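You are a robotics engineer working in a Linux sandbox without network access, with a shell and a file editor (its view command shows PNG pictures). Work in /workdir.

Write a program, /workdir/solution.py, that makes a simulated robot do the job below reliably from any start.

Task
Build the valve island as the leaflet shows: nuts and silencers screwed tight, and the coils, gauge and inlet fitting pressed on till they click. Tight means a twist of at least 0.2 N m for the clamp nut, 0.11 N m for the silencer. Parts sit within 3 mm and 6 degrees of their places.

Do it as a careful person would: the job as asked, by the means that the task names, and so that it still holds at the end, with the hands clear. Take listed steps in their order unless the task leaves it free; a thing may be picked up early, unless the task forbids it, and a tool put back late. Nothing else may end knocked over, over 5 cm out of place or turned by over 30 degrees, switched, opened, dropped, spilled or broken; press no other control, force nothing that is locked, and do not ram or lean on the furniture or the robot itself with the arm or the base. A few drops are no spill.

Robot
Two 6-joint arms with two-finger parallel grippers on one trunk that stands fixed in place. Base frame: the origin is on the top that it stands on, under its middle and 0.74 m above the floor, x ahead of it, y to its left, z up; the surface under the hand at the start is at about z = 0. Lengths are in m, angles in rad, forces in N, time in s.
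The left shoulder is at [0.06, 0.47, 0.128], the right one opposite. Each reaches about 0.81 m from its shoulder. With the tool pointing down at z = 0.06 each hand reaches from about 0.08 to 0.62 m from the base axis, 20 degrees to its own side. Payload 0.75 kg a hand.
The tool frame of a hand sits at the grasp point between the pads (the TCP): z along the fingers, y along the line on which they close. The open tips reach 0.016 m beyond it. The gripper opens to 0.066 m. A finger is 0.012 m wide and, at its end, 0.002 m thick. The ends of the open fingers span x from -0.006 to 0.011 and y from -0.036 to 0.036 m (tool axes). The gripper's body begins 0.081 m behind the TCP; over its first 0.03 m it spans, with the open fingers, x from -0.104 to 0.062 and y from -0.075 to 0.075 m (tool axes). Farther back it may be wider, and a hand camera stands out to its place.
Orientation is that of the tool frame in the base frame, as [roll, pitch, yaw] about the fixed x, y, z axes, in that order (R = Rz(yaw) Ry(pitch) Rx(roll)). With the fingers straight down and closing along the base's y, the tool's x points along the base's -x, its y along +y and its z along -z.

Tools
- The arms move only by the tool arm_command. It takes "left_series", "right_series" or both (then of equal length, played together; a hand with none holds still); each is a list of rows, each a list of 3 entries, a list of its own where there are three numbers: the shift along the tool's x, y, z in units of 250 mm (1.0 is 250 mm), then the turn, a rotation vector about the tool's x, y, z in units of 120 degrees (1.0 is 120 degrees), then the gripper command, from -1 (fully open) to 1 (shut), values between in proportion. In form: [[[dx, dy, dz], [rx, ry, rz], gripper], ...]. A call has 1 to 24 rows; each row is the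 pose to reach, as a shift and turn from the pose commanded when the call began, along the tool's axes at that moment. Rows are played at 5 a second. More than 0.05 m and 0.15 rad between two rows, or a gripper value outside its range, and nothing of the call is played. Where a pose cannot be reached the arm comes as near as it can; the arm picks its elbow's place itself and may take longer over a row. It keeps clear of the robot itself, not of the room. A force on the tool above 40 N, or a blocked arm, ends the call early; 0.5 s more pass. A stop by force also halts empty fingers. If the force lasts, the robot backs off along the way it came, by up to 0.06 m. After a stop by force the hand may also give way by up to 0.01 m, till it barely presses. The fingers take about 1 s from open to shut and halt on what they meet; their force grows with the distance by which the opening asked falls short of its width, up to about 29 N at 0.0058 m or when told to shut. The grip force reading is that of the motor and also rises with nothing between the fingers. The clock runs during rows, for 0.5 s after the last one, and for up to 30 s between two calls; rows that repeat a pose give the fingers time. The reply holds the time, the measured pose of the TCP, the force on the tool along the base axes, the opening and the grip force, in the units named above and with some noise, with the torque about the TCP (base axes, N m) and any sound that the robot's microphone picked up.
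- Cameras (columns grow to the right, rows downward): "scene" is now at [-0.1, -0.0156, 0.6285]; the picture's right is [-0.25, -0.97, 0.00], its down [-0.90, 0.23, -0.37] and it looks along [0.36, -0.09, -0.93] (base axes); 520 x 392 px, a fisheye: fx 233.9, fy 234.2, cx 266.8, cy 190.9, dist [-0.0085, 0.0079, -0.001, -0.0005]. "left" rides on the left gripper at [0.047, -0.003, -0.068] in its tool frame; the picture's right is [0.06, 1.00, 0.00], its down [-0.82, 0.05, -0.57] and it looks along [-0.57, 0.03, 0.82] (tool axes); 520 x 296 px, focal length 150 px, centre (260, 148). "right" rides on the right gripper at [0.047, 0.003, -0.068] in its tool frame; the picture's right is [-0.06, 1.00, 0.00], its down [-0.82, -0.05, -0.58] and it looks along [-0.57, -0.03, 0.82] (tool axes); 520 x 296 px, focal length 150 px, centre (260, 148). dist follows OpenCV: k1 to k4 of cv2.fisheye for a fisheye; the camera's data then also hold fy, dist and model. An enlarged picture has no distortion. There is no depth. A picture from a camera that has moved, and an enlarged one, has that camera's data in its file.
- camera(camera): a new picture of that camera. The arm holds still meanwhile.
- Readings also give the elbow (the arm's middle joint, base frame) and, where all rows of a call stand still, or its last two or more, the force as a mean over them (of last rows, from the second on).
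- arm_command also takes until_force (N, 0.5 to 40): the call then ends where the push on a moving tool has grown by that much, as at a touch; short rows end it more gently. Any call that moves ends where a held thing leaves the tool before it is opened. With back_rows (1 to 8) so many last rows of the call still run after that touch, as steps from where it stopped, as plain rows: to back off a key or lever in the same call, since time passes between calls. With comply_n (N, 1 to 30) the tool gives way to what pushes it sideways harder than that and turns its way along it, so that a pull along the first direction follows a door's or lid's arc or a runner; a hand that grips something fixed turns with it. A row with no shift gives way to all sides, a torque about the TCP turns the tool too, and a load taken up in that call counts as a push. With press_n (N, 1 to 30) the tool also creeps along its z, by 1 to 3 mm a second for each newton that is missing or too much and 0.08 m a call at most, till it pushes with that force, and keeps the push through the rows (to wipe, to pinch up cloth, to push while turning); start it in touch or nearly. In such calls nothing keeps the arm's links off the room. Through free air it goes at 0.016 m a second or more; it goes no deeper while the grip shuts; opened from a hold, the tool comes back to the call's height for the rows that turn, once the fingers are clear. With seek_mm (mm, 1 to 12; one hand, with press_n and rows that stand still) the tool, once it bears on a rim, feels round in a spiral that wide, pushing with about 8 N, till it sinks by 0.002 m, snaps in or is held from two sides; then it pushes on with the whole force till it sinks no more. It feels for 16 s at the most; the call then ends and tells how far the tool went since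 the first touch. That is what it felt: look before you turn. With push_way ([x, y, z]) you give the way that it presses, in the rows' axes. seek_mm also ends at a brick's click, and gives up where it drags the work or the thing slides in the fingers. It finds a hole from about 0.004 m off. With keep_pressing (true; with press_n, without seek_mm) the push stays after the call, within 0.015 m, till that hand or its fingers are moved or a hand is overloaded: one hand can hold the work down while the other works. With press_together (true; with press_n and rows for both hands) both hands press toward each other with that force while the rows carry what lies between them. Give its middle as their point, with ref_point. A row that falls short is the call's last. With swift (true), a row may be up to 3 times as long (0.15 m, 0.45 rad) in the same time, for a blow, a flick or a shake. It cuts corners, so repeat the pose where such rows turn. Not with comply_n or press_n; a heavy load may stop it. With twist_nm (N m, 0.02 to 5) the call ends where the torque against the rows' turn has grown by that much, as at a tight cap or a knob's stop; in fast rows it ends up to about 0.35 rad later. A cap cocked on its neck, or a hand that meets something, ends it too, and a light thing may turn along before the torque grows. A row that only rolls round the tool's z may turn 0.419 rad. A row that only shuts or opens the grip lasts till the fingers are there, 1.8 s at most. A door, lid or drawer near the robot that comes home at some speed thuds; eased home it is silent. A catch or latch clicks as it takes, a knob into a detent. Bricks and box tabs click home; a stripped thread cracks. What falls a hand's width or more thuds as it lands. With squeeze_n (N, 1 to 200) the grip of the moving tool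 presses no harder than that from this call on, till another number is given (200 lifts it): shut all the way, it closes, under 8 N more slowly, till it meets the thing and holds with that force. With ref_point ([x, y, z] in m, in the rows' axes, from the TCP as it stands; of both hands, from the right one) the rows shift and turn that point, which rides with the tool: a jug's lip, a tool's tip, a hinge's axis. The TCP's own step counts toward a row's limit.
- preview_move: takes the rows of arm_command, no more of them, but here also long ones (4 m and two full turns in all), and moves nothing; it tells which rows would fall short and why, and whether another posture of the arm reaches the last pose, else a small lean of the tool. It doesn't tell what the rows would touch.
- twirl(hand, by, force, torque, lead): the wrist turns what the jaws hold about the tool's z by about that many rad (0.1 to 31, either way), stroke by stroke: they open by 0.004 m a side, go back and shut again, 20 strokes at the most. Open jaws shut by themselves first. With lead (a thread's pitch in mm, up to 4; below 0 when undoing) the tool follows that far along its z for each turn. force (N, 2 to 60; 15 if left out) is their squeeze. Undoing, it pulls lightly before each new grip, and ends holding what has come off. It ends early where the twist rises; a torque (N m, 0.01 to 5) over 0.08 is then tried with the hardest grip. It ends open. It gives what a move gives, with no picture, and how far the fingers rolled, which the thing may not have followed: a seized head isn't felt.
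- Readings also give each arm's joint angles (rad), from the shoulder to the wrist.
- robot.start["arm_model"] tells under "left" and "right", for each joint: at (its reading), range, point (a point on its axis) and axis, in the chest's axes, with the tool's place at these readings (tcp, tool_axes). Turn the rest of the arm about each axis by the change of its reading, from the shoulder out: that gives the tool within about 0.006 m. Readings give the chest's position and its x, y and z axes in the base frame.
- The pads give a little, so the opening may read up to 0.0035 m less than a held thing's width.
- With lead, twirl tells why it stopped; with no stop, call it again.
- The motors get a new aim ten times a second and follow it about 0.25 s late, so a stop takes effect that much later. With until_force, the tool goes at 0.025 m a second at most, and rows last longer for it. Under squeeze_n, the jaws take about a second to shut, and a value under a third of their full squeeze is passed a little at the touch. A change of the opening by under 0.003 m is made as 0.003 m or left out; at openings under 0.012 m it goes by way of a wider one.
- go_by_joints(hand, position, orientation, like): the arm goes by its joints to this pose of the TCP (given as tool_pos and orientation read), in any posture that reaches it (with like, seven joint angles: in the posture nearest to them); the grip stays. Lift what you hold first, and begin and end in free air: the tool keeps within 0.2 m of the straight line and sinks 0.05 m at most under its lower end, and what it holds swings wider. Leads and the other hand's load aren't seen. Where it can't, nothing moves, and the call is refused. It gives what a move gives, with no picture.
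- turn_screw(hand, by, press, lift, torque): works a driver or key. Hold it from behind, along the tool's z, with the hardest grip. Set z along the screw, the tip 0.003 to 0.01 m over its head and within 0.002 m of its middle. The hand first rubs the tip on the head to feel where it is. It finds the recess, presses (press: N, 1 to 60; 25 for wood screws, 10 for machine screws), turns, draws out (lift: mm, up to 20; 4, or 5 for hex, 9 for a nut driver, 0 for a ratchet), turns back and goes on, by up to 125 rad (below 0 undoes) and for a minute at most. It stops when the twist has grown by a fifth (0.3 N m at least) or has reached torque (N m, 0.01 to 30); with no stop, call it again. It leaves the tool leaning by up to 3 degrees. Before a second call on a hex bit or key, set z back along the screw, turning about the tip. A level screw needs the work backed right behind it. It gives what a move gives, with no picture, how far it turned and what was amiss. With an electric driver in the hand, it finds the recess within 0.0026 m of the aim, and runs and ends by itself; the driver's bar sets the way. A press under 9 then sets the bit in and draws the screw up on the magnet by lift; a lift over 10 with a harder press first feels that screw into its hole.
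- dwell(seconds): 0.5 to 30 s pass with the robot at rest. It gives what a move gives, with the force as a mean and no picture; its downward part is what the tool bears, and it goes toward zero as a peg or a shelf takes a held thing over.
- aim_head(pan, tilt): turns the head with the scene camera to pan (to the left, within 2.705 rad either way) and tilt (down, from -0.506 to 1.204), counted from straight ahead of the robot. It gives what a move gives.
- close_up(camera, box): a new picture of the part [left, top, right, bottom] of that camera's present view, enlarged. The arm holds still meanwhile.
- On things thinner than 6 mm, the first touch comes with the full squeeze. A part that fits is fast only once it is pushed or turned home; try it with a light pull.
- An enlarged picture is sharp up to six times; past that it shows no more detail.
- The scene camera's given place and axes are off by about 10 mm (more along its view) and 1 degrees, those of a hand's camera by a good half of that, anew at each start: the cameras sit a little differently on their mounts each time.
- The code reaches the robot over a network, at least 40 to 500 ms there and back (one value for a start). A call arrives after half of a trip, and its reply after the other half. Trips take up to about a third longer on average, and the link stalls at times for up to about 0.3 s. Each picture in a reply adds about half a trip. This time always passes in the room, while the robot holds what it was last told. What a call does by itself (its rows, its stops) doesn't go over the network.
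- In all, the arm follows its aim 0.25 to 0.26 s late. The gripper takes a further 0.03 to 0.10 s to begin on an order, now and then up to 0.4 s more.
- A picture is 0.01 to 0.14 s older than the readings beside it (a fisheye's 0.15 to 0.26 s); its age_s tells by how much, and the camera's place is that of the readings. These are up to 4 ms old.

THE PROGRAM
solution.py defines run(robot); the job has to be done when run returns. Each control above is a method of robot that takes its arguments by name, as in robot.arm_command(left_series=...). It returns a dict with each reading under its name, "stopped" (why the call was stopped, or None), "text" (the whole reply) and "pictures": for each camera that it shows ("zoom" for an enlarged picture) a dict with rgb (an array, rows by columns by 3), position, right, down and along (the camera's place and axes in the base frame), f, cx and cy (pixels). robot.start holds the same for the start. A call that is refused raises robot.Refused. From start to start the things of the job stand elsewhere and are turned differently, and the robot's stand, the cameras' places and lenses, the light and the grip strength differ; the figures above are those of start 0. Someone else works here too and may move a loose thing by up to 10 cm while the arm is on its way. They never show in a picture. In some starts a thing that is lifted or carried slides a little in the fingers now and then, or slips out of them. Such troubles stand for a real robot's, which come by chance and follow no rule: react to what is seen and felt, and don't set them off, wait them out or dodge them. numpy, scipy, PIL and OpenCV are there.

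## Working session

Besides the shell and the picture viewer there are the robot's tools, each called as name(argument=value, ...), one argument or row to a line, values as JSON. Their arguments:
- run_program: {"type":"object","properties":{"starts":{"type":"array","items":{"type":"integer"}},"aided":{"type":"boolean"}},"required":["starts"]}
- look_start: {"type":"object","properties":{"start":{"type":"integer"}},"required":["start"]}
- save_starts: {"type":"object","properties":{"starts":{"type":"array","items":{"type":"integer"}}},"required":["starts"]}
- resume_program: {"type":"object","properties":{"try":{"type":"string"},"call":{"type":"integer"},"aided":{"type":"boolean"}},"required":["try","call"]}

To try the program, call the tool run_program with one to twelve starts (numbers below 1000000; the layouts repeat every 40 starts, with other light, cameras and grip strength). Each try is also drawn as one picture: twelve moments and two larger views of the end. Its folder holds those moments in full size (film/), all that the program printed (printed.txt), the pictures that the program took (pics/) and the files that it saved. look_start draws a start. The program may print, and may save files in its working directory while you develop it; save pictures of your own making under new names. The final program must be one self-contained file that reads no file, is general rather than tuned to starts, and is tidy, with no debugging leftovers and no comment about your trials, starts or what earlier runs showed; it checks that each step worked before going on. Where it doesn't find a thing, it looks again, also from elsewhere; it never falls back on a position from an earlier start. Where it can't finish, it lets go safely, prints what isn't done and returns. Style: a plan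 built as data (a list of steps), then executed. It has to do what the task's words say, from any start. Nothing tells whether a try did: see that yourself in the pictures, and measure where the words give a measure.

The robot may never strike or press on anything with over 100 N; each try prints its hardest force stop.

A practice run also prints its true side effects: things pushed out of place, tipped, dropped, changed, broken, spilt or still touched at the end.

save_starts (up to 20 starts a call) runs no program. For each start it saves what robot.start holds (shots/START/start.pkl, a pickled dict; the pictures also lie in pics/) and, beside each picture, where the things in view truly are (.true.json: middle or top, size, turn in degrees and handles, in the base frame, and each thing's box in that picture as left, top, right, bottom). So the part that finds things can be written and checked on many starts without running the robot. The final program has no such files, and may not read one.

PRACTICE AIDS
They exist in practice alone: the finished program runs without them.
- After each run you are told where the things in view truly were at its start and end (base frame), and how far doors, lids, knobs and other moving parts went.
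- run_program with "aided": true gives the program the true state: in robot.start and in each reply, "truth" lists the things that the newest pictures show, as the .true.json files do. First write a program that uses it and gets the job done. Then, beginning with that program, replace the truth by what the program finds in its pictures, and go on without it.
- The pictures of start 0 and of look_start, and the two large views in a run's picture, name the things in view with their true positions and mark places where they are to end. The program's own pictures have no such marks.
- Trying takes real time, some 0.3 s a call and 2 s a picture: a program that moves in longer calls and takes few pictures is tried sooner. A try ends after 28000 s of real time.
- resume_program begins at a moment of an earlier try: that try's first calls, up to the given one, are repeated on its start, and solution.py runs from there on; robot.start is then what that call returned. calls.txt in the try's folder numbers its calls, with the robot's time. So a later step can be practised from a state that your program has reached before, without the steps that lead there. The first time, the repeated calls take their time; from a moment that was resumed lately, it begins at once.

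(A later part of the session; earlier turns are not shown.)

run_program(
  starts=[120,121,122,123,124,125,126,127,128,129,130,131],
  aided=false,
)

```text
start 120: the program ran to its end; ended at 3183 s after 2709 calls; force stops 1, the hardest at 40 N; side effects: none; picture: runs/046_start120/film.png
truly, at the start (base frame, m): clamp bar middle [0.174, -0.081, 0.005], turned 59.0 degrees; seal plate middle [0.28, 0.237, 0.017], turned -90.0 degrees; blue valve middle [0.127, 0.08, 0.028], turned 42.0 degrees; seal plate middle [0.28, 0.189, 0.017], turned -90.0 degrees; red valve middle [0.377, 0.105, 0.028], turned -5.0 degrees; seal plate middle [0.28, 0.141, 0.017], turned -90.0 degrees; blue valve middle [0.441, 0.131, 0.028], turned -114.0 degrees; seal plate middle [0.28, 0.093, 0.017], turned -90.0 degrees; silver valve middle [0.632, 0.045, 0.028], turned 22.0 degrees; solenoid coil middle [0.448, 0.06, 0.013], turned 142.0 degrees; solenoid coil middle [0.478, -0.252, 0.013], turned -117.0 degrees; solenoid coil middle [0.41, -0.061, 0.013], turned 171.0 degrees; solenoid coil middle [0.416, -0.261, 0.013], turned -71.0 degrees; clamp nut middle [0.441, -0.138, 0.008], turned 73.0 degrees; clamp nut middle [0.377, -0.403, 0.008], turned 107.0 degrees; silencer middle [0.24, -0.4, 0.009], turned 142.0 degrees
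truly, at the end (base frame, m): clamp bar middle [0.287, -0.15, 0.075], turned 90.0 degrees; blue valve middle [0.3, -0.17, 0.065], turned -89.0 degrees; seal plate middle [0.3, -0.13, 0.035], turned 90.0 degrees; red valve middle [0.3, -0.13, 0.065], turned -90.0 degrees; seal plate middle [0.3, -0.21, 0.035], turned 90.0 degrees; blue valve middle [0.3, -0.09, 0.065], turned -91.0 degrees; seal plate middle [0.3, -0.17, 0.035], turned 90.0 degrees; silver valve middle [0.3, -0.21, 0.065], turned -90.0 degrees; solenoid coil middle [0.315, -0.09, 0.083], turned 90.0 degrees; solenoid coil middle [0.315, -0.17, 0.083], turned -90.0 degrees; solenoid coil middle [0.315, -0.13, 0.083], turned -90.0 degrees; solenoid coil middle [0.315, -0.21, 0.083], turned -90.0 degrees; clamp nut middle [0.286, -0.058, 0.087], turned -140.0 degrees; clamp nut middle [0.286, -0.242, 0.087], turned 118.0 degrees; silencer middle [0.318, -0.288, 0.048], turned -174.0 degrees; silencer middle [0.318, -0.012, 0.048], turned 53.0 degrees
silencer: the right arm was stopped: stopped in row 6 (right hand): the held thing left the tool; the commanded pose is now the measured one
the silencer is not where it was
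seal plate: the fingers did not close on the seal plate
seal plate: the seal plate is not where it was
seal plate: no hand could take the seal plate where it lay
seal plate: no hand could take the seal plate where it lay
seal plate: no hand could take the seal plate where it lay
blue valve: the right arm was stopped: stopped in row 7 (right hand): the held thing left the tool; the commanded pose is now the measured one
the right arm cannot reach there
the blue valve is not where it was
silver valve: the silver valve does not sit at its place
silver valve: no hand could take the silver valve where it lay
coil: the left arm was stopped: stopped in row 20 (left hand): the held thing left the tool; the commanded pose is now the measured one
the coil is not where it was
inlet fitting: the inlet fitting does not go in
the valve island is built

start 121: the program ran to its end; ended at 2110 s after 1468 calls; force stops 0; side effects: none; picture: runs/046_start121/film.png
truly, at the start (base frame, m): clamp bar middle [0.39, 0.14, 0.005], turned 77.0 degrees; seal plate middle [0.23, 0.337, 0.017], turned -90.0 degrees; blue valve middle [0.325, -0.066, 0.028], turned -30.0 degrees; seal plate middle [0.23, 0.289, 0.017], turned -90.0 degrees; red valve middle [0.154, -0.073, 0.028], turned -45.0 degrees; seal plate middle [0.23, 0.241, 0.017], turned -90.0 degrees; blue valve middle [0.08, 0.034, 0.028], turned 14.0 degrees; seal plate middle [0.23, 0.193, 0.017], turned -90.0 degrees; silver valve middle [0.153, 0.179, 0.028], turned -74.0 degrees; solenoid coil middle [0.418, -0.118, 0.013], turned 100.0 degrees; solenoid coil middle [0.303, -0.436, 0.013], turned 135.0 degrees; solenoid coil middle [0.482, -0.181, 0.013], turned 37.0 degrees; solenoid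 coil middle [0.464, -0.467, 0.013], turned 23.0 degrees; clamp nut middle [0.365, -0.001, 0.008], turned 85.0 degrees; clamp nut middle [0.143, 0.044, 0.008], turned 115.0 degrees; silencer middle [0.205, -0.519, 0.009], turned 178.0 degrees
truly, at the end (base frame, m): clamp bar middle [0.236, -0.051, 0.075], turned 90.0 degrees; seal plate middle [0.25, 0.01, 0.035], turned -90.0 degrees; blue valve middle [0.25, -0.07, 0.065], turned -90.0 degrees; red valve middle [0.25, -0.03, 0.065], turned -90.0 degrees; blue valve middle [0.25, 0.01, 0.065], turned -90.0 degrees; seal plate middle [0.25, -0.109, 0.035], turned 90.0 degrees; silver valve middle [0.25, -0.109, 0.065], turned -90.0 degrees; solenoid coil middle [0.265, 0.01, 0.083], turned 180.0 degrees; solenoid coil middle [0.265, -0.07, 0.083], turned 180.0 degrees; solenoid coil middle [0.265, -0.03, 0.083], turned 90.0 degrees; solenoid coil middle [0.265, -0.109, 0.083], turned 90.0 degrees; clamp nut middle [0.236, -0.142, 0.087], turned 38.0 degrees; clamp nut middle [0.236, 0.042, 0.087], turned -149.0 degrees; silencer middle [0.268, -0.188, 0.048], turned -100.0 degrees; silencer middle [0.268, 0.088, 0.048], turned -176.0 degrees; inlet fitting middle [0.231, -0.188, 0.037], turned 29.0 degrees
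the valve island is built

start 122: the program ran to its end; ended at 1732 s after 1510 calls; force stops 0; side effects: none; picture: runs/046_start122/film.png
truly, at the start (base frame, m): clamp bar middle [0.217, -0.134, 0.005], turned 101.0 degrees; seal plate middle [0.28, 0.337, 0.017], turned -90.0 degrees; blue valve middle [0.461, 0.28, 0.028], turned 146.0 degrees; seal plate middle [0.28, 0.289, 0.017], turned -90.0 degrees; red valve middle [0.491, -0.089, 0.028], turned 172.0 degrees; seal plate middle [0.28, 0.241, 0.017], turned -90.0 degrees; blue valve middle [0.423, -0.111, 0.028], turned -30.0 degrees; seal plate middle [0.28, 0.193, 0.017], turned -90.0 degrees; silver valve middle [0.396, 0.355, 0.028], turned -67.0 degrees; solenoid coil middle [0.36, -0.08, 0.013], turned 104.0 degrees; solenoid coil middle [0.463, -0.212, 0.013], turned 128.0 degrees; solenoid coil middle [0.357, -0.261, 0.013], turned 82.0 degrees; solenoid coil middle [0.474, -0.4, 0.013], turned 112.0 degrees; clamp nut middle [0.362, 0.177, 0.008], turned -88.0 degrees; clamp nut middle [0.123, 0.037, 0.008], turned -98.0 degrees; silencer middle [0.41, -0.028, 0.009], turned -169.0 degrees
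truly, at the end (base frame, m): clamp bar middle [0.286, -0.05, 0.075], turned -90.0 degrees; seal plate middle [0.3, 0.01, 0.035], turned -91.0 degrees; blue valve middle [0.3, 0.01, 0.065], turned -90.0 degrees; red valve middle [0.3, -0.03, 0.065], turned -90.0 degrees; blue valve middle [0.3, -0.07, 0.065], turned -90.0 degrees; seal plate middle [0.3, -0.11, 0.035], turned 90.0 degrees; silver valve middle [0.3, -0.11, 0.065], turned -90.0 degrees; solenoid coil middle [0.315, 0.01, 0.083], turned 0.0 degrees; solenoid coil middle [0.315, -0.03, 0.083], turned 180.0 degrees; solenoid coil middle [0.315, -0.07, 0.083], turned 89.0 degrees; solenoid coil middle [0.315, -0.11, 0.083], turned 180.0 degrees; clamp nut middle [0.286, 0.042, 0.087], turned -5.0 degrees; clamp nut middle [0.286, -0.142, 0.087], turned -107.0 degrees; silencer middle [0.318, 0.088, 0.048], turned -71.0 degrees; silencer middle [0.318, -0.188, 0.048], turned 70.0 degrees; inlet fitting middle [0.281, -0.188, 0.037], turned -30.0 degrees
seal plate: the fingers did not close on the seal plate
seal plate: the seal plate is not where it was
clamp nut: the clamp nut has slipped out of the fingers
the valve island is built

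start 123: the program ran to its end; ended at 1725 s after 1117 calls; force stops 0; side effects: none; picture: runs/046_start123/film.png
truly, at the start (base frame, m): clamp bar middle [0.428, 0.061, 0.005], turned 177.0 degrees; seal plate middle [0.28, 0.237, 0.017], turned -90.0 degrees; blue valve middle [0.141, 0.255, 0.028], turned 163.0 degrees; seal plate middle [0.28, 0.189, 0.017], turned -90.0 degrees; red valve middle [0.522, 0.128, 0.028], turned -87.0 degrees; seal plate middle [0.28, 0.141, 0.017], turned -90.0 degrees; blue valve middle [0.394, -0.089, 0.028], turned 9.0 degrees; seal plate middle [0.28, 0.093, 0.017], turned -90.0 degrees; silver valve middle [0.427, 0.261, 0.028], turned -149.0 degrees; solenoid coil middle [0.363, -0.164, 0.013], turned -165.0 degrees; solenoid coil middle [0.443, -0.384, 0.013], turned -112.0 degrees; solenoid coil middle [0.391, -0.527, 0.013], turned -14.0 degrees; solenoid coil middle [0.352, -0.612, 0.013], turned 30.0 degrees; clamp nut middle [0.333, -0.344, 0.008], turned 42.0 degrees; clamp nut middle [0.246, -0.172, 0.008], turned 127.0 degrees; silencer middle [0.229, -0.441, 0.009], turned -98.0 degrees
truly, at the end (base frame, m): clamp bar middle [0.285, -0.15, 0.075], turned 90.0 degrees; seal plate middle [0.3, -0.09, 0.035], turned 90.0 degrees; blue valve middle [0.3, -0.09, 0.066], turned -90.0 degrees; seal plate middle [0.3, -0.13, 0.035], turned 91.0 degrees; red valve middle [0.3, -0.13, 0.066], turned -90.0 degrees; blue valve middle [0.3, -0.17, 0.066], turned -90.0 degrees; seal plate middle [0.3, -0.21, 0.035], turned 90.0 degrees; silver valve middle [0.3, -0.21, 0.066], turned -90.0 degrees; solenoid coil middle [0.363, -0.164, 0.013], turned -165.0 degrees; solenoid coil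 middle [0.443, -0.384, 0.013], turned -112.0 degrees; solenoid coil middle [0.391, -0.527, 0.013], turned -14.0 degrees; solenoid coil middle [0.352, -0.612, 0.013], turned 30.0 degrees; clamp nut middle [0.333, -0.344, 0.008], turned 42.0 degrees; clamp nut middle [0.286, -0.057, 0.088], turned -7.0 degrees; silencer middle [0.318, -0.012, 0.048], turned 92.0 degrees; silencer middle [0.318, -0.288, 0.048], turned -169.0 degrees
clamp nut: the right arm was stopped: stopped in row 7 (right hand): the held thing left the tool; the commanded pose is now the measured one
the clamp nut is not where it was
clamp nut: the thread of the clamp nut has not caught
clamp nut: the thread of the clamp nut has not caught
clamp nut: the thread of the clamp nut has not caught
clamp nut: the thread of the clamp nut has not caught
clamp nut: the thread of the clamp nut has not caught
clamp nut: the thread of the clamp nut has not caught
clamp nut: the thread of the clamp nut has not caught
clamp nut: the thread of the clamp nut has not caught
clamp nut: the clamp nut does not sit at its place
clamp nut: the clamp nut does not sit at its place
clamp nut: the clamp nut does not sit at its place
clamp nut: the clamp nut does not sit at its place
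not done: clamp nut, clamp nut, clamp nut, coil, coil, coil, coil, gauge, inlet fitting

start 124: the program ran to its end; ended at 1849 s after 1393 calls; force stops 0; side effects: none; picture: runs/046_start124/film.png
truly, at the start (base frame, m): clamp bar middle [0.405, -0.003, 0.005], turned 101.0 degrees; seal plate middle [0.28, 0.387, 0.017], turned -90.0 degrees; blue valve middle [0.422, 0.164, 0.028], turned -173.0 degrees; seal plate middle [0.28, 0.338, 0.017], turned -90.0 degrees; red valve middle [0.577, 0.265, 0.028], turned -172.0 degrees; seal plate middle [0.28, 0.291, 0.017], turned -90.0 degrees; blue valve middle [0.431, 0.293, 0.028], turned -109.0 degrees; seal plate middle [0.28, 0.243, 0.017], turned -90.0 degrees; silver valve middle [0.089, 0.107, 0.028], turned -119.0 degrees; solenoid coil middle [0.379, -0.17, 0.013], turned 75.0 degrees; solenoid coil middle [0.247, -0.093, 0.013], turned -81.0 degrees; solenoid coil middle [0.237, 0.029, 0.013], turned 132.0 degrees; solenoid coil middle [0.506, -0.072, 0.013], turned -72.0 degrees; clamp nut middle [0.445, -0.166, 0.008], turned 26.0 degrees; clamp nut middle [0.179, 0.015, 0.008], turned -38.0 degrees; silencer middle [0.21, -0.301, 0.009], turned 120.0 degrees
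truly, at the end (base frame, m): clamp bar middle [0.286, 0.0, 0.075], turned 90.0 degrees; seal plate middle [0.3, 0.06, 0.035], turned -90.0 degrees; blue valve middle [0.3, -0.02, 0.065], turned -89.0 degrees; red valve middle [0.3, 0.02, 0.065], turned -90.0 degrees; blue valve middle [0.3, 0.06, 0.065], turned -90.0 degrees; seal plate middle [0.3, -0.06, 0.035], turned 90.0 degrees; silver valve middle [0.3, -0.06, 0.065], turned -90.0 degrees; solenoid coil middle [0.315, -0.06, 0.083], turned 90.0 degrees; solenoid coil middle [0.315, -0.02, 0.083], turned 0.0 degrees; solenoid coil middle [0.315, 0.06, 0.083], turned -179.0 degrees; solenoid coil middle [0.315, 0.02, 0.083], turned 1.0 degrees; clamp nut middle [0.286, -0.092, 0.087], turned 6.0 degrees; clamp nut middle [0.286, 0.092, 0.087], turned 122.0 degrees; silencer middle [0.318, 0.138, 0.048], turned -175.0 degrees; silencer middle [0.318, -0.138, 0.048], turned -154.0 degrees; inlet fitting middle [0.281, -0.138, 0.037], turned -29.0 degrees
the valve island is built

start 125: the program ran to its end; ended at 1672 s after 1053 calls; force stops 0; side effects: none; picture: runs/046_start125/film.png
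truly, at the start (base frame, m): clamp bar middle [0.495, -0.03, 0.005], turned -98.0 degrees; seal plate middle [0.28, 0.537, 0.017], turned -90.0 degrees; blue valve middle [0.211, 0.251, 0.028], turned -84.0 degrees; seal plate middle [0.28, 0.489, 0.017], turned -90.0 degrees; red valve middle [0.438, 0.14, 0.028], turned 123.0 degrees; seal plate middle [0.28, 0.441, 0.017], turned -90.0 degrees; blue valve middle [0.192, 0.344, 0.028], turned -160.0 degrees; seal plate middle [0.28, 0.393, 0.017], turned -90.0 degrees; silver valve middle [0.462, 0.359, 0.028], turned 5.0 degrees; solenoid coil middle [0.367, 0.143, 0.013], turned -77.0 degrees; solenoid coil middle [0.387, -0.271, 0.013], turned 83.0 degrees; solenoid coil middle [0.375, 0.031, 0.013], turned 104.0 degrees; solenoid coil middle [0.166, -0.221, 0.013], turned 39.0 degrees; clamp nut middle [0.409, -0.017, 0.008], turned -82.0 degrees; clamp nut middle [0.418, 0.261, 0.008], turned 173.0 degrees; silencer middle [0.327, -0.051, 0.009], turned 132.0 degrees
truly, at the end (base frame, m): clamp bar middle [0.286, 0.15, 0.075], turned -90.0 degrees; blue valve middle [0.3, 0.13, 0.065], turned -90.0 degrees; red valve middle [0.3, 0.17, 0.065], turned -89.0 degrees; blue valve middle [0.3, 0.21, 0.065], turned -90.0 degrees; seal plate middle [0.3, 0.09, 0.035], turned -90.0 degrees; silver valve middle [0.3, 0.09, 0.065], turned -90.0 degrees; solenoid coil middle [0.315, 0.21, 0.083], turned 0.0 degrees; solenoid coil middle [0.315, 0.09, 0.083], turned 180.0 degrees; solenoid coil middle [0.315, 0.17, 0.083], turned -179.0 degrees; solenoid coil middle [0.315, 0.13, 0.083], turned 90.0 degrees; clamp nut middle [0.286, 0.058, 0.087], turned -97.0 degrees; clamp nut middle [0.286, 0.242, 0.087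], turned -86.0 degrees; silencer middle [0.318, 0.288, 0.048], turned -54.0 degrees; silencer middle [0.318, 0.012, 0.048], turned 61.0 degrees; inlet fitting middle [0.281, 0.012, 0.037], turned -151.0 degrees; pressure gauge middle [0.281, 0.288, 0.038], turned -90.0 degrees
silencer: the right arm was stopped: stopped in row 6 (right hand): the held thing left the tool; the commanded pose is now the measured one
the silencer is not where it was
the valve island is built

start 126: the program ran to its end; ended at 1970 s after 1786 calls; force stops 0; side effects: none; picture: runs/046_start126/film.png
truly, at the start (base frame, m): clamp bar middle [0.375, 0.036, 0.005], turned -73.0 degrees; seal plate middle [0.28, 0.387, 0.017], turned -90.0 degrees; blue valve middle [0.441, 0.372, 0.028], turned -171.0 degrees; seal plate middle [0.28, 0.339, 0.017], turned -90.0 degrees; red valve middle [0.487, 0.209, 0.028], turned -123.0 degrees; seal plate middle [0.28, 0.291, 0.017], turned -90.0 degrees; blue valve middle [0.518, 0.085, 0.028], turned 39.0 degrees; seal plate middle [0.28, 0.243, 0.017], turned -90.0 degrees; silver valve middle [0.167, 0.357, 0.028], turned 54.0 degrees; solenoid coil middle [0.234, 0.057, 0.013], turned 39.0 degrees; solenoid coil middle [0.391, -0.263, 0.013], turned 65.0 degrees; solenoid coil middle [0.413, -0.121, 0.013], turned 3.0 degrees; solenoid coil middle [0.397, -0.38, 0.013], turned -2.0 degrees; clamp nut middle [0.521, -0.045, 0.008], turned -22.0 degrees; clamp nut middle [0.46, -0.123, 0.008], turned 66.0 degrees; silencer middle [0.363, -0.147, 0.009], turned 35.0 degrees
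truly, at the end (base frame, m): clamp bar middle [0.287, -0.001, 0.075], turned -90.0 degrees; seal plate middle [0.3, 0.06, 0.035], turned -90.0 degrees; blue valve middle [0.3, 0.06, 0.065], turned -90.0 degrees; red valve middle [0.3, 0.02, 0.065], turned -90.0 degrees; blue valve middle [0.3, -0.02, 0.065], turned -90.0 degrees; seal plate middle [0.3, -0.06, 0.035], turned 90.0 degrees; silver valve middle [0.3, -0.06, 0.065], turned -90.0 degrees; solenoid coil middle [0.315, 0.06, 0.083], turned 90.0 degrees; solenoid coil middle [0.315, -0.02, 0.083], turned 90.0 degrees; solenoid coil middle [0.315, 0.02, 0.083], turned -1.0 degrees; solenoid coil middle [0.315, -0.06, 0.083], turned 90.0 degrees; clamp nut middle [0.286, 0.092, 0.087], turned 137.0 degrees; clamp nut middle [0.286, -0.092, 0.087], turned 29.0 degrees; silencer middle [0.318, -0.138, 0.048], turned -132.0 degrees; silencer middle [0.318, 0.138, 0.048], turned -71.0 degrees; inlet fitting middle [0.281, -0.138, 0.037], turned 90.0 degrees
clamp bar: no hand could take the clamp bar where it lay
the valve island is built

start 127: the program ran to its end; ended at 1802 s after 1401 calls; force stops 0; side effects: none; picture: runs/046_start127/film.png
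truly, at the start (base frame, m): clamp bar middle [0.186, 0.128, 0.005], turned -103.0 degrees; seal plate middle [0.28, 0.437, 0.017], turned -90.0 degrees; blue valve middle [0.593, 0.389, 0.028], turned -152.0 degrees; seal plate middle [0.28, 0.389, 0.017], turned -90.0 degrees; red valve middle [0.434, 0.08, 0.028], turned 10.0 degrees; seal plate middle [0.28, 0.341, 0.017], turned -90.0 degrees; blue valve middle [0.092, 0.296, 0.028], turned 36.0 degrees; seal plate middle [0.28, 0.293, 0.017], turned -90.0 degrees; silver valve middle [0.365, 0.318, 0.028], turned -50.0 degrees; solenoid coil middle [0.532, 0.073, 0.013], turned 73.0 degrees; solenoid coil middle [0.45, -0.012, 0.013], turned 171.0 degrees; solenoid coil middle [0.354, -0.165, 0.013], turned -118.0 degrees; solenoid coil middle [0.414, -0.136, 0.013], turned 119.0 degrees; clamp nut middle [0.222, -0.102, 0.008], turned 27.0 degrees; clamp nut middle [0.388, 0.181, 0.008], turned -125.0 degrees; silencer middle [0.462, -0.246, 0.009], turned -136.0 degrees
truly, at the end (base frame, m): clamp bar middle [0.287, 0.05, 0.075], turned -90.0 degrees; seal plate middle [0.3, 0.11, 0.035], turned -90.0 degrees; blue valve middle [0.3, 0.11, 0.065], turned -91.0 degrees; red valve middle [0.3, 0.07, 0.065], turned -90.0 degrees; blue valve middle [0.3, 0.03, 0.065], turned -90.0 degrees; seal plate middle [0.3, -0.01, 0.035], turned -90.0 degrees; silver valve middle [0.3, -0.01, 0.065], turned -90.0 degrees; solenoid coil middle [0.315, 0.11, 0.083], turned 180.0 degrees; solenoid coil middle [0.315, 0.07, 0.083], turned 0.0 degrees; solenoid coil middle [0.315, -0.01, 0.083], turned -91.0 degrees; solenoid coil middle [0.315, 0.03, 0.083], turned -178.0 degrees; clamp nut middle [0.286, -0.042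, 0.087], turned -48.0 degrees; clamp nut middle [0.286, 0.142, 0.087], turned -3.0 degrees; silencer middle [0.318, 0.188, 0.048], turned 119.0 degrees; silencer middle [0.318, -0.088, 0.048], turned -153.0 degrees; inlet fitting middle [0.281, -0.088, 0.037], turned -31.0 degrees
silencer: the right arm cannot reach there
the valve island is built

start 128: the program ran to its end; ended at 2298 s after 2597 calls; force stops 0; side effects: none; picture: runs/046_start128/film.png
truly, at the start (base frame, m): clamp bar middle [0.42, -0.04, 0.005], turned -101.0 degrees; seal plate middle [0.28, 0.337, 0.017], turned -90.0 degrees; blue valve middle [0.362, 0.185, 0.028], turned 119.0 degrees; seal plate middle [0.28, 0.289, 0.017], turned -90.0 degrees; red valve middle [0.429, 0.359, 0.028], turned -60.0 degrees; seal plate middle [0.28, 0.241, 0.017], turned -90.0 degrees; blue valve middle [0.463, 0.184, 0.028], turned -100.0 degrees; seal plate middle [0.28, 0.193, 0.017], turned -90.0 degrees; silver valve middle [0.222, 0.46, 0.028], turned 9.0 degrees; solenoid coil middle [0.365, -0.3, 0.013], turned 112.0 degrees; solenoid coil middle [0.367, -0.484, 0.013], turned 119.0 degrees; solenoid coil middle [0.23, -0.476, 0.013], turned 61.0 degrees; solenoid coil middle [0.457, -0.432, 0.013], turned 28.0 degrees; clamp nut middle [0.412, 0.104, 0.008], turned 43.0 degrees; clamp nut middle [0.181, -0.259, 0.008], turned -58.0 degrees; silencer middle [0.34, -0.246, 0.009], turned -72.0 degrees
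truly, at the end (base frame, m): clamp bar middle [0.286, -0.051, 0.075], turned -90.0 degrees; seal plate middle [0.3, 0.01, 0.035], turned -90.0 degrees; blue valve middle [0.3, 0.01, 0.065], turned -90.0 degrees; red valve middle [0.3, -0.03, 0.065], turned -90.0 degrees; blue valve middle [0.3, -0.07, 0.065], turned -90.0 degrees; seal plate middle [0.3, -0.11, 0.035], turned 90.0 degrees; silver valve middle [0.3, -0.11, 0.065], turned -90.0 degrees; solenoid coil middle [0.315, 0.01, 0.083], turned 90.0 degrees; solenoid coil middle [0.315, -0.11, 0.083], turned 179.0 degrees; solenoid coil middle [0.315, -0.07, 0.083], turned -180.0 degrees; solenoid coil middle [0.315, -0.03, 0.083], turned 89.0 degrees; clamp nut middle [0.286, 0.042, 0.088], turned -84.0 degrees; clamp nut middle [0.286, -0.142, 0.087], turned -105.0 degrees; silencer middle [0.318, -0.188, 0.048], turned -160.0 degrees; silencer middle [0.318, 0.088, 0.048], turned 72.0 degrees; inlet fitting middle [0.281, -0.188, 0.037], turned 90.0 degrees
clamp nut: the clamp nut has slipped out of the fingers
gauge: the gauge is not where it was
the valve island is built

start 129: the program ran to its end; ended at 1713 s after 1566 calls; force stops 0; side effects: none; picture: runs/046_start129/film.png
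truly, at the start (base frame, m): clamp bar middle [0.343, -0.042, 0.005], turned -81.0 degrees; seal plate middle [0.23, 0.287, 0.017], turned -90.0 degrees; blue valve middle [0.089, 0.038, 0.028], turned -4.0 degrees; seal plate middle [0.23, 0.239, 0.017], turned -90.0 degrees; red valve middle [0.434, 0.039, 0.028], turned 160.0 degrees; seal plate middle [0.23, 0.191, 0.017], turned -90.0 degrees; blue valve middle [0.183, 0.017, 0.028], turned 86.0 degrees; seal plate middle [0.23, 0.143, 0.017], turned -90.0 degrees; silver valve middle [0.376, 0.35, 0.028], turned -116.0 degrees; solenoid coil middle [0.358, -0.266, 0.013], turned -178.0 degrees; solenoid coil middle [0.4, -0.063, 0.013], turned -86.0 degrees; solenoid coil middle [0.081, -0.328, 0.013], turned 8.0 degrees; solenoid coil middle [0.145, -0.24, 0.013], turned -160.0 degrees; clamp nut middle [0.167, -0.106, 0.008], turned -68.0 degrees; clamp nut middle [0.305, -0.289, 0.008], turned 97.0 degrees; silencer middle [0.418, -0.233, 0.009], turned -86.0 degrees
truly, at the end (base frame, m): clamp bar middle [0.236, -0.1, 0.075], turned -90.0 degrees; seal plate middle [0.25, -0.04, 0.035], turned -90.0 degrees; blue valve middle [0.25, -0.04, 0.065], turned -90.0 degrees; seal plate middle [0.25, -0.08, 0.035], turned 90.0 degrees; red valve middle [0.25, -0.08, 0.065], turned -90.0 degrees; blue valve middle [0.25, -0.12, 0.065], turned -90.0 degrees; seal plate middle [0.25, -0.16, 0.035], turned -90.0 degrees; silver valve middle [0.25, -0.16, 0.065], turned -90.0 degrees; solenoid coil middle [0.265, -0.12, 0.083], turned -91.0 degrees; solenoid coil middle [0.265, -0.04, 0.083], turned -91.0 degrees; solenoid coil middle [0.265, -0.16, 0.083], turned -2.0 degrees; solenoid coil middle [0.265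, -0.08, 0.083], turned -91.0 degrees; clamp nut middle [0.236, -0.008, 0.087], turned 31.0 degrees; clamp nut middle [0.236, -0.192, 0.087], turned 85.0 degrees; silencer middle [0.268, -0.238, 0.048], turned -129.0 degrees; silencer middle [0.268, 0.038, 0.048], turned 22.0 degrees
inlet fitting: the inlet fitting does not sit at its place
the valve island is built

start 130: the program ran to its end; ended at 2005 s after 1767 calls; force stops 0; side effects: none; picture: runs/046_start130/film.png
truly, at the start (base frame, m): clamp bar middle [0.198, -0.141, 0.005], turned -62.0 degrees; seal plate middle [0.28, 0.287, 0.017], turned -90.0 degrees; blue valve middle [0.079, 0.203, 0.028], turned 24.0 degrees; seal plate middle [0.28, 0.239, 0.017], turned -90.0 degrees; red valve middle [0.377, -0.102, 0.028], turned -172.0 degrees; seal plate middle [0.28, 0.191, 0.017], turned -90.0 degrees; blue valve middle [0.579, 0.111, 0.028], turned -81.0 degrees; seal plate middle [0.28, 0.143, 0.017], turned -90.0 degrees; silver valve middle [0.362, 0.283, 0.028], turned 57.0 degrees; solenoid coil middle [0.197, 0.008, 0.013], turned 109.0 degrees; solenoid coil middle [0.489, -0.071, 0.013], turned -62.0 degrees; solenoid coil middle [0.426, -0.191, 0.013], turned -127.0 degrees; solenoid coil middle [0.489, -0.19, 0.013], turned -92.0 degrees; clamp nut middle [0.091, -0.046, 0.008], turned -180.0 degrees; clamp nut middle [0.477, -0.254, 0.008], turned -151.0 degrees; silencer middle [0.207, -0.516, 0.009], turned -98.0 degrees
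truly, at the end (base frame, m): clamp bar middle [0.287, -0.1, 0.075], turned -90.0 degrees; blue valve middle [0.3, -0.12, 0.065], turned -90.0 degrees; red valve middle [0.3, -0.08, 0.065], turned -90.0 degrees; seal plate middle [0.3, -0.12, 0.035], turned 90.0 degrees; blue valve middle [0.3, -0.04, 0.065], turned -90.0 degrees; seal plate middle [0.3, -0.16, 0.035], turned 90.0 degrees; silver valve middle [0.3, -0.16, 0.065], turned -90.0 degrees; solenoid coil middle [0.315, -0.04, 0.083], turned 179.0 degrees; solenoid coil middle [0.315, -0.08, 0.083], turned 1.0 degrees; solenoid coil middle [0.315, -0.16, 0.083], turned -89.0 degrees; solenoid coil middle [0.315, -0.121, 0.083], turned -90.0 degrees; clamp nut middle [0.286, -0.008, 0.087], turned -37.0 degrees; clamp nut middle [0.286, -0.192, 0.087], turned 173.0 degrees; silencer middle [0.318, -0.238, 0.048], turned -114.0 degrees; silencer middle [0.318, 0.038, 0.048], turned 51.0 degrees; inlet fitting middle [0.281, -0.238, 0.037], turned 151.0 degrees
blue valve: the left arm was stopped: stopped in row 8 (left hand): the held thing left the tool; the commanded pose is now the measured one
the blue valve is not where it was
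the valve island is built

start 131: the program ran to its end; ended at 2530 s after 1672 calls; force stops 1, the hardest at 40 N; side effects: none; picture: runs/046_start131/film.png
truly, at the start (base frame, m): clamp bar middle [0.356, -0.265, 0.005], turned -90.0 degrees; seal plate middle [0.28, 0.237, 0.017], turned -90.0 degrees; blue valve middle [0.506, -0.073, 0.028], turned 163.0 degrees; seal plate middle [0.28, 0.189, 0.017], turned -90.0 degrees; red valve middle [0.24, -0.101, 0.028], turned -165.0 degrees; seal plate middle [0.28, 0.141, 0.017], turned -90.0 degrees; blue valve middle [0.434, 0.08, 0.028], turned -140.0 degrees; seal plate middle [0.28, 0.093, 0.017], turned -90.0 degrees; silver valve middle [0.445, 0.33, 0.028], turned -172.0 degrees; solenoid coil middle [0.489, -0.186, 0.013], turned 102.0 degrees; solenoid coil middle [0.271, -0.682, 0.013], turned 139.0 degrees; solenoid coil middle [0.428, -0.462, 0.013], turned -163.0 degrees; solenoid coil middle [0.451, -0.105, 0.013], turned 107.0 degrees; clamp nut middle [0.467, 0.004, 0.008], turned 48.0 degrees; clamp nut middle [0.243, -0.195, 0.008], turned 54.0 degrees; silencer middle [0.218, -0.547, 0.009], turned 149.0 degrees
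truly, at the end (base frame, m): clamp bar middle [0.287, -0.15, 0.075], turned 90.0 degrees; blue valve middle [0.3, -0.17, 0.065], turned -90.0 degrees; seal plate middle [0.3, -0.13, 0.035], turned 90.0 degrees; red valve middle [0.3, -0.129, 0.065], turned -90.0 degrees; blue valve middle [0.3, -0.09, 0.065], turned -90.0 degrees; seal plate middle [0.3, -0.21, 0.035], turned -90.0 degrees; silver valve middle [0.301, -0.21, 0.065], turned -90.0 degrees; solenoid coil middle [0.315, -0.13, 0.083], turned 89.0 degrees; solenoid coil middle [0.315, -0.21, 0.083], turned -91.0 degrees; solenoid coil middle [0.315, -0.17, 0.083], turned -90.0 degrees; solenoid coil middle [0.315, -0.09, 0.083], turned 180.0 degrees; clamp nut middle [0.286, -0.058, 0.087], turned 149.0 degrees; clamp nut middle [0.286, -0.242, 0.087], turned -112.0 degrees; silencer middle [0.318, -0.288, 0.048], turned -161.0 degrees; silencer middle [0.318, -0.012, 0.048], turned 35.0 degrees; inlet fitting middle [0.281, -0.288, 0.037], turned 30.0 degrees
silencer: the silencer is not where it was
silencer: no hand could take the silencer where it lay
silver valve: the right arm was stopped: stopped in row 6 (right hand): the held thing left the tool; the commanded pose is now the measured one
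the silver valve is not where it was
silver valve: the right arm was stopped: stopped in row 6 (right hand): the held thing left the tool; the commanded pose is now the measured one
the silver valve is not where it was
silver valve: the right arm was stopped: stopped in row 7 (right hand): the held thing left the tool; the commanded pose is now the measured one
the silver valve is not where it was
clamp bar: no hand could take the clamp bar where it lay
the valve island is built
```

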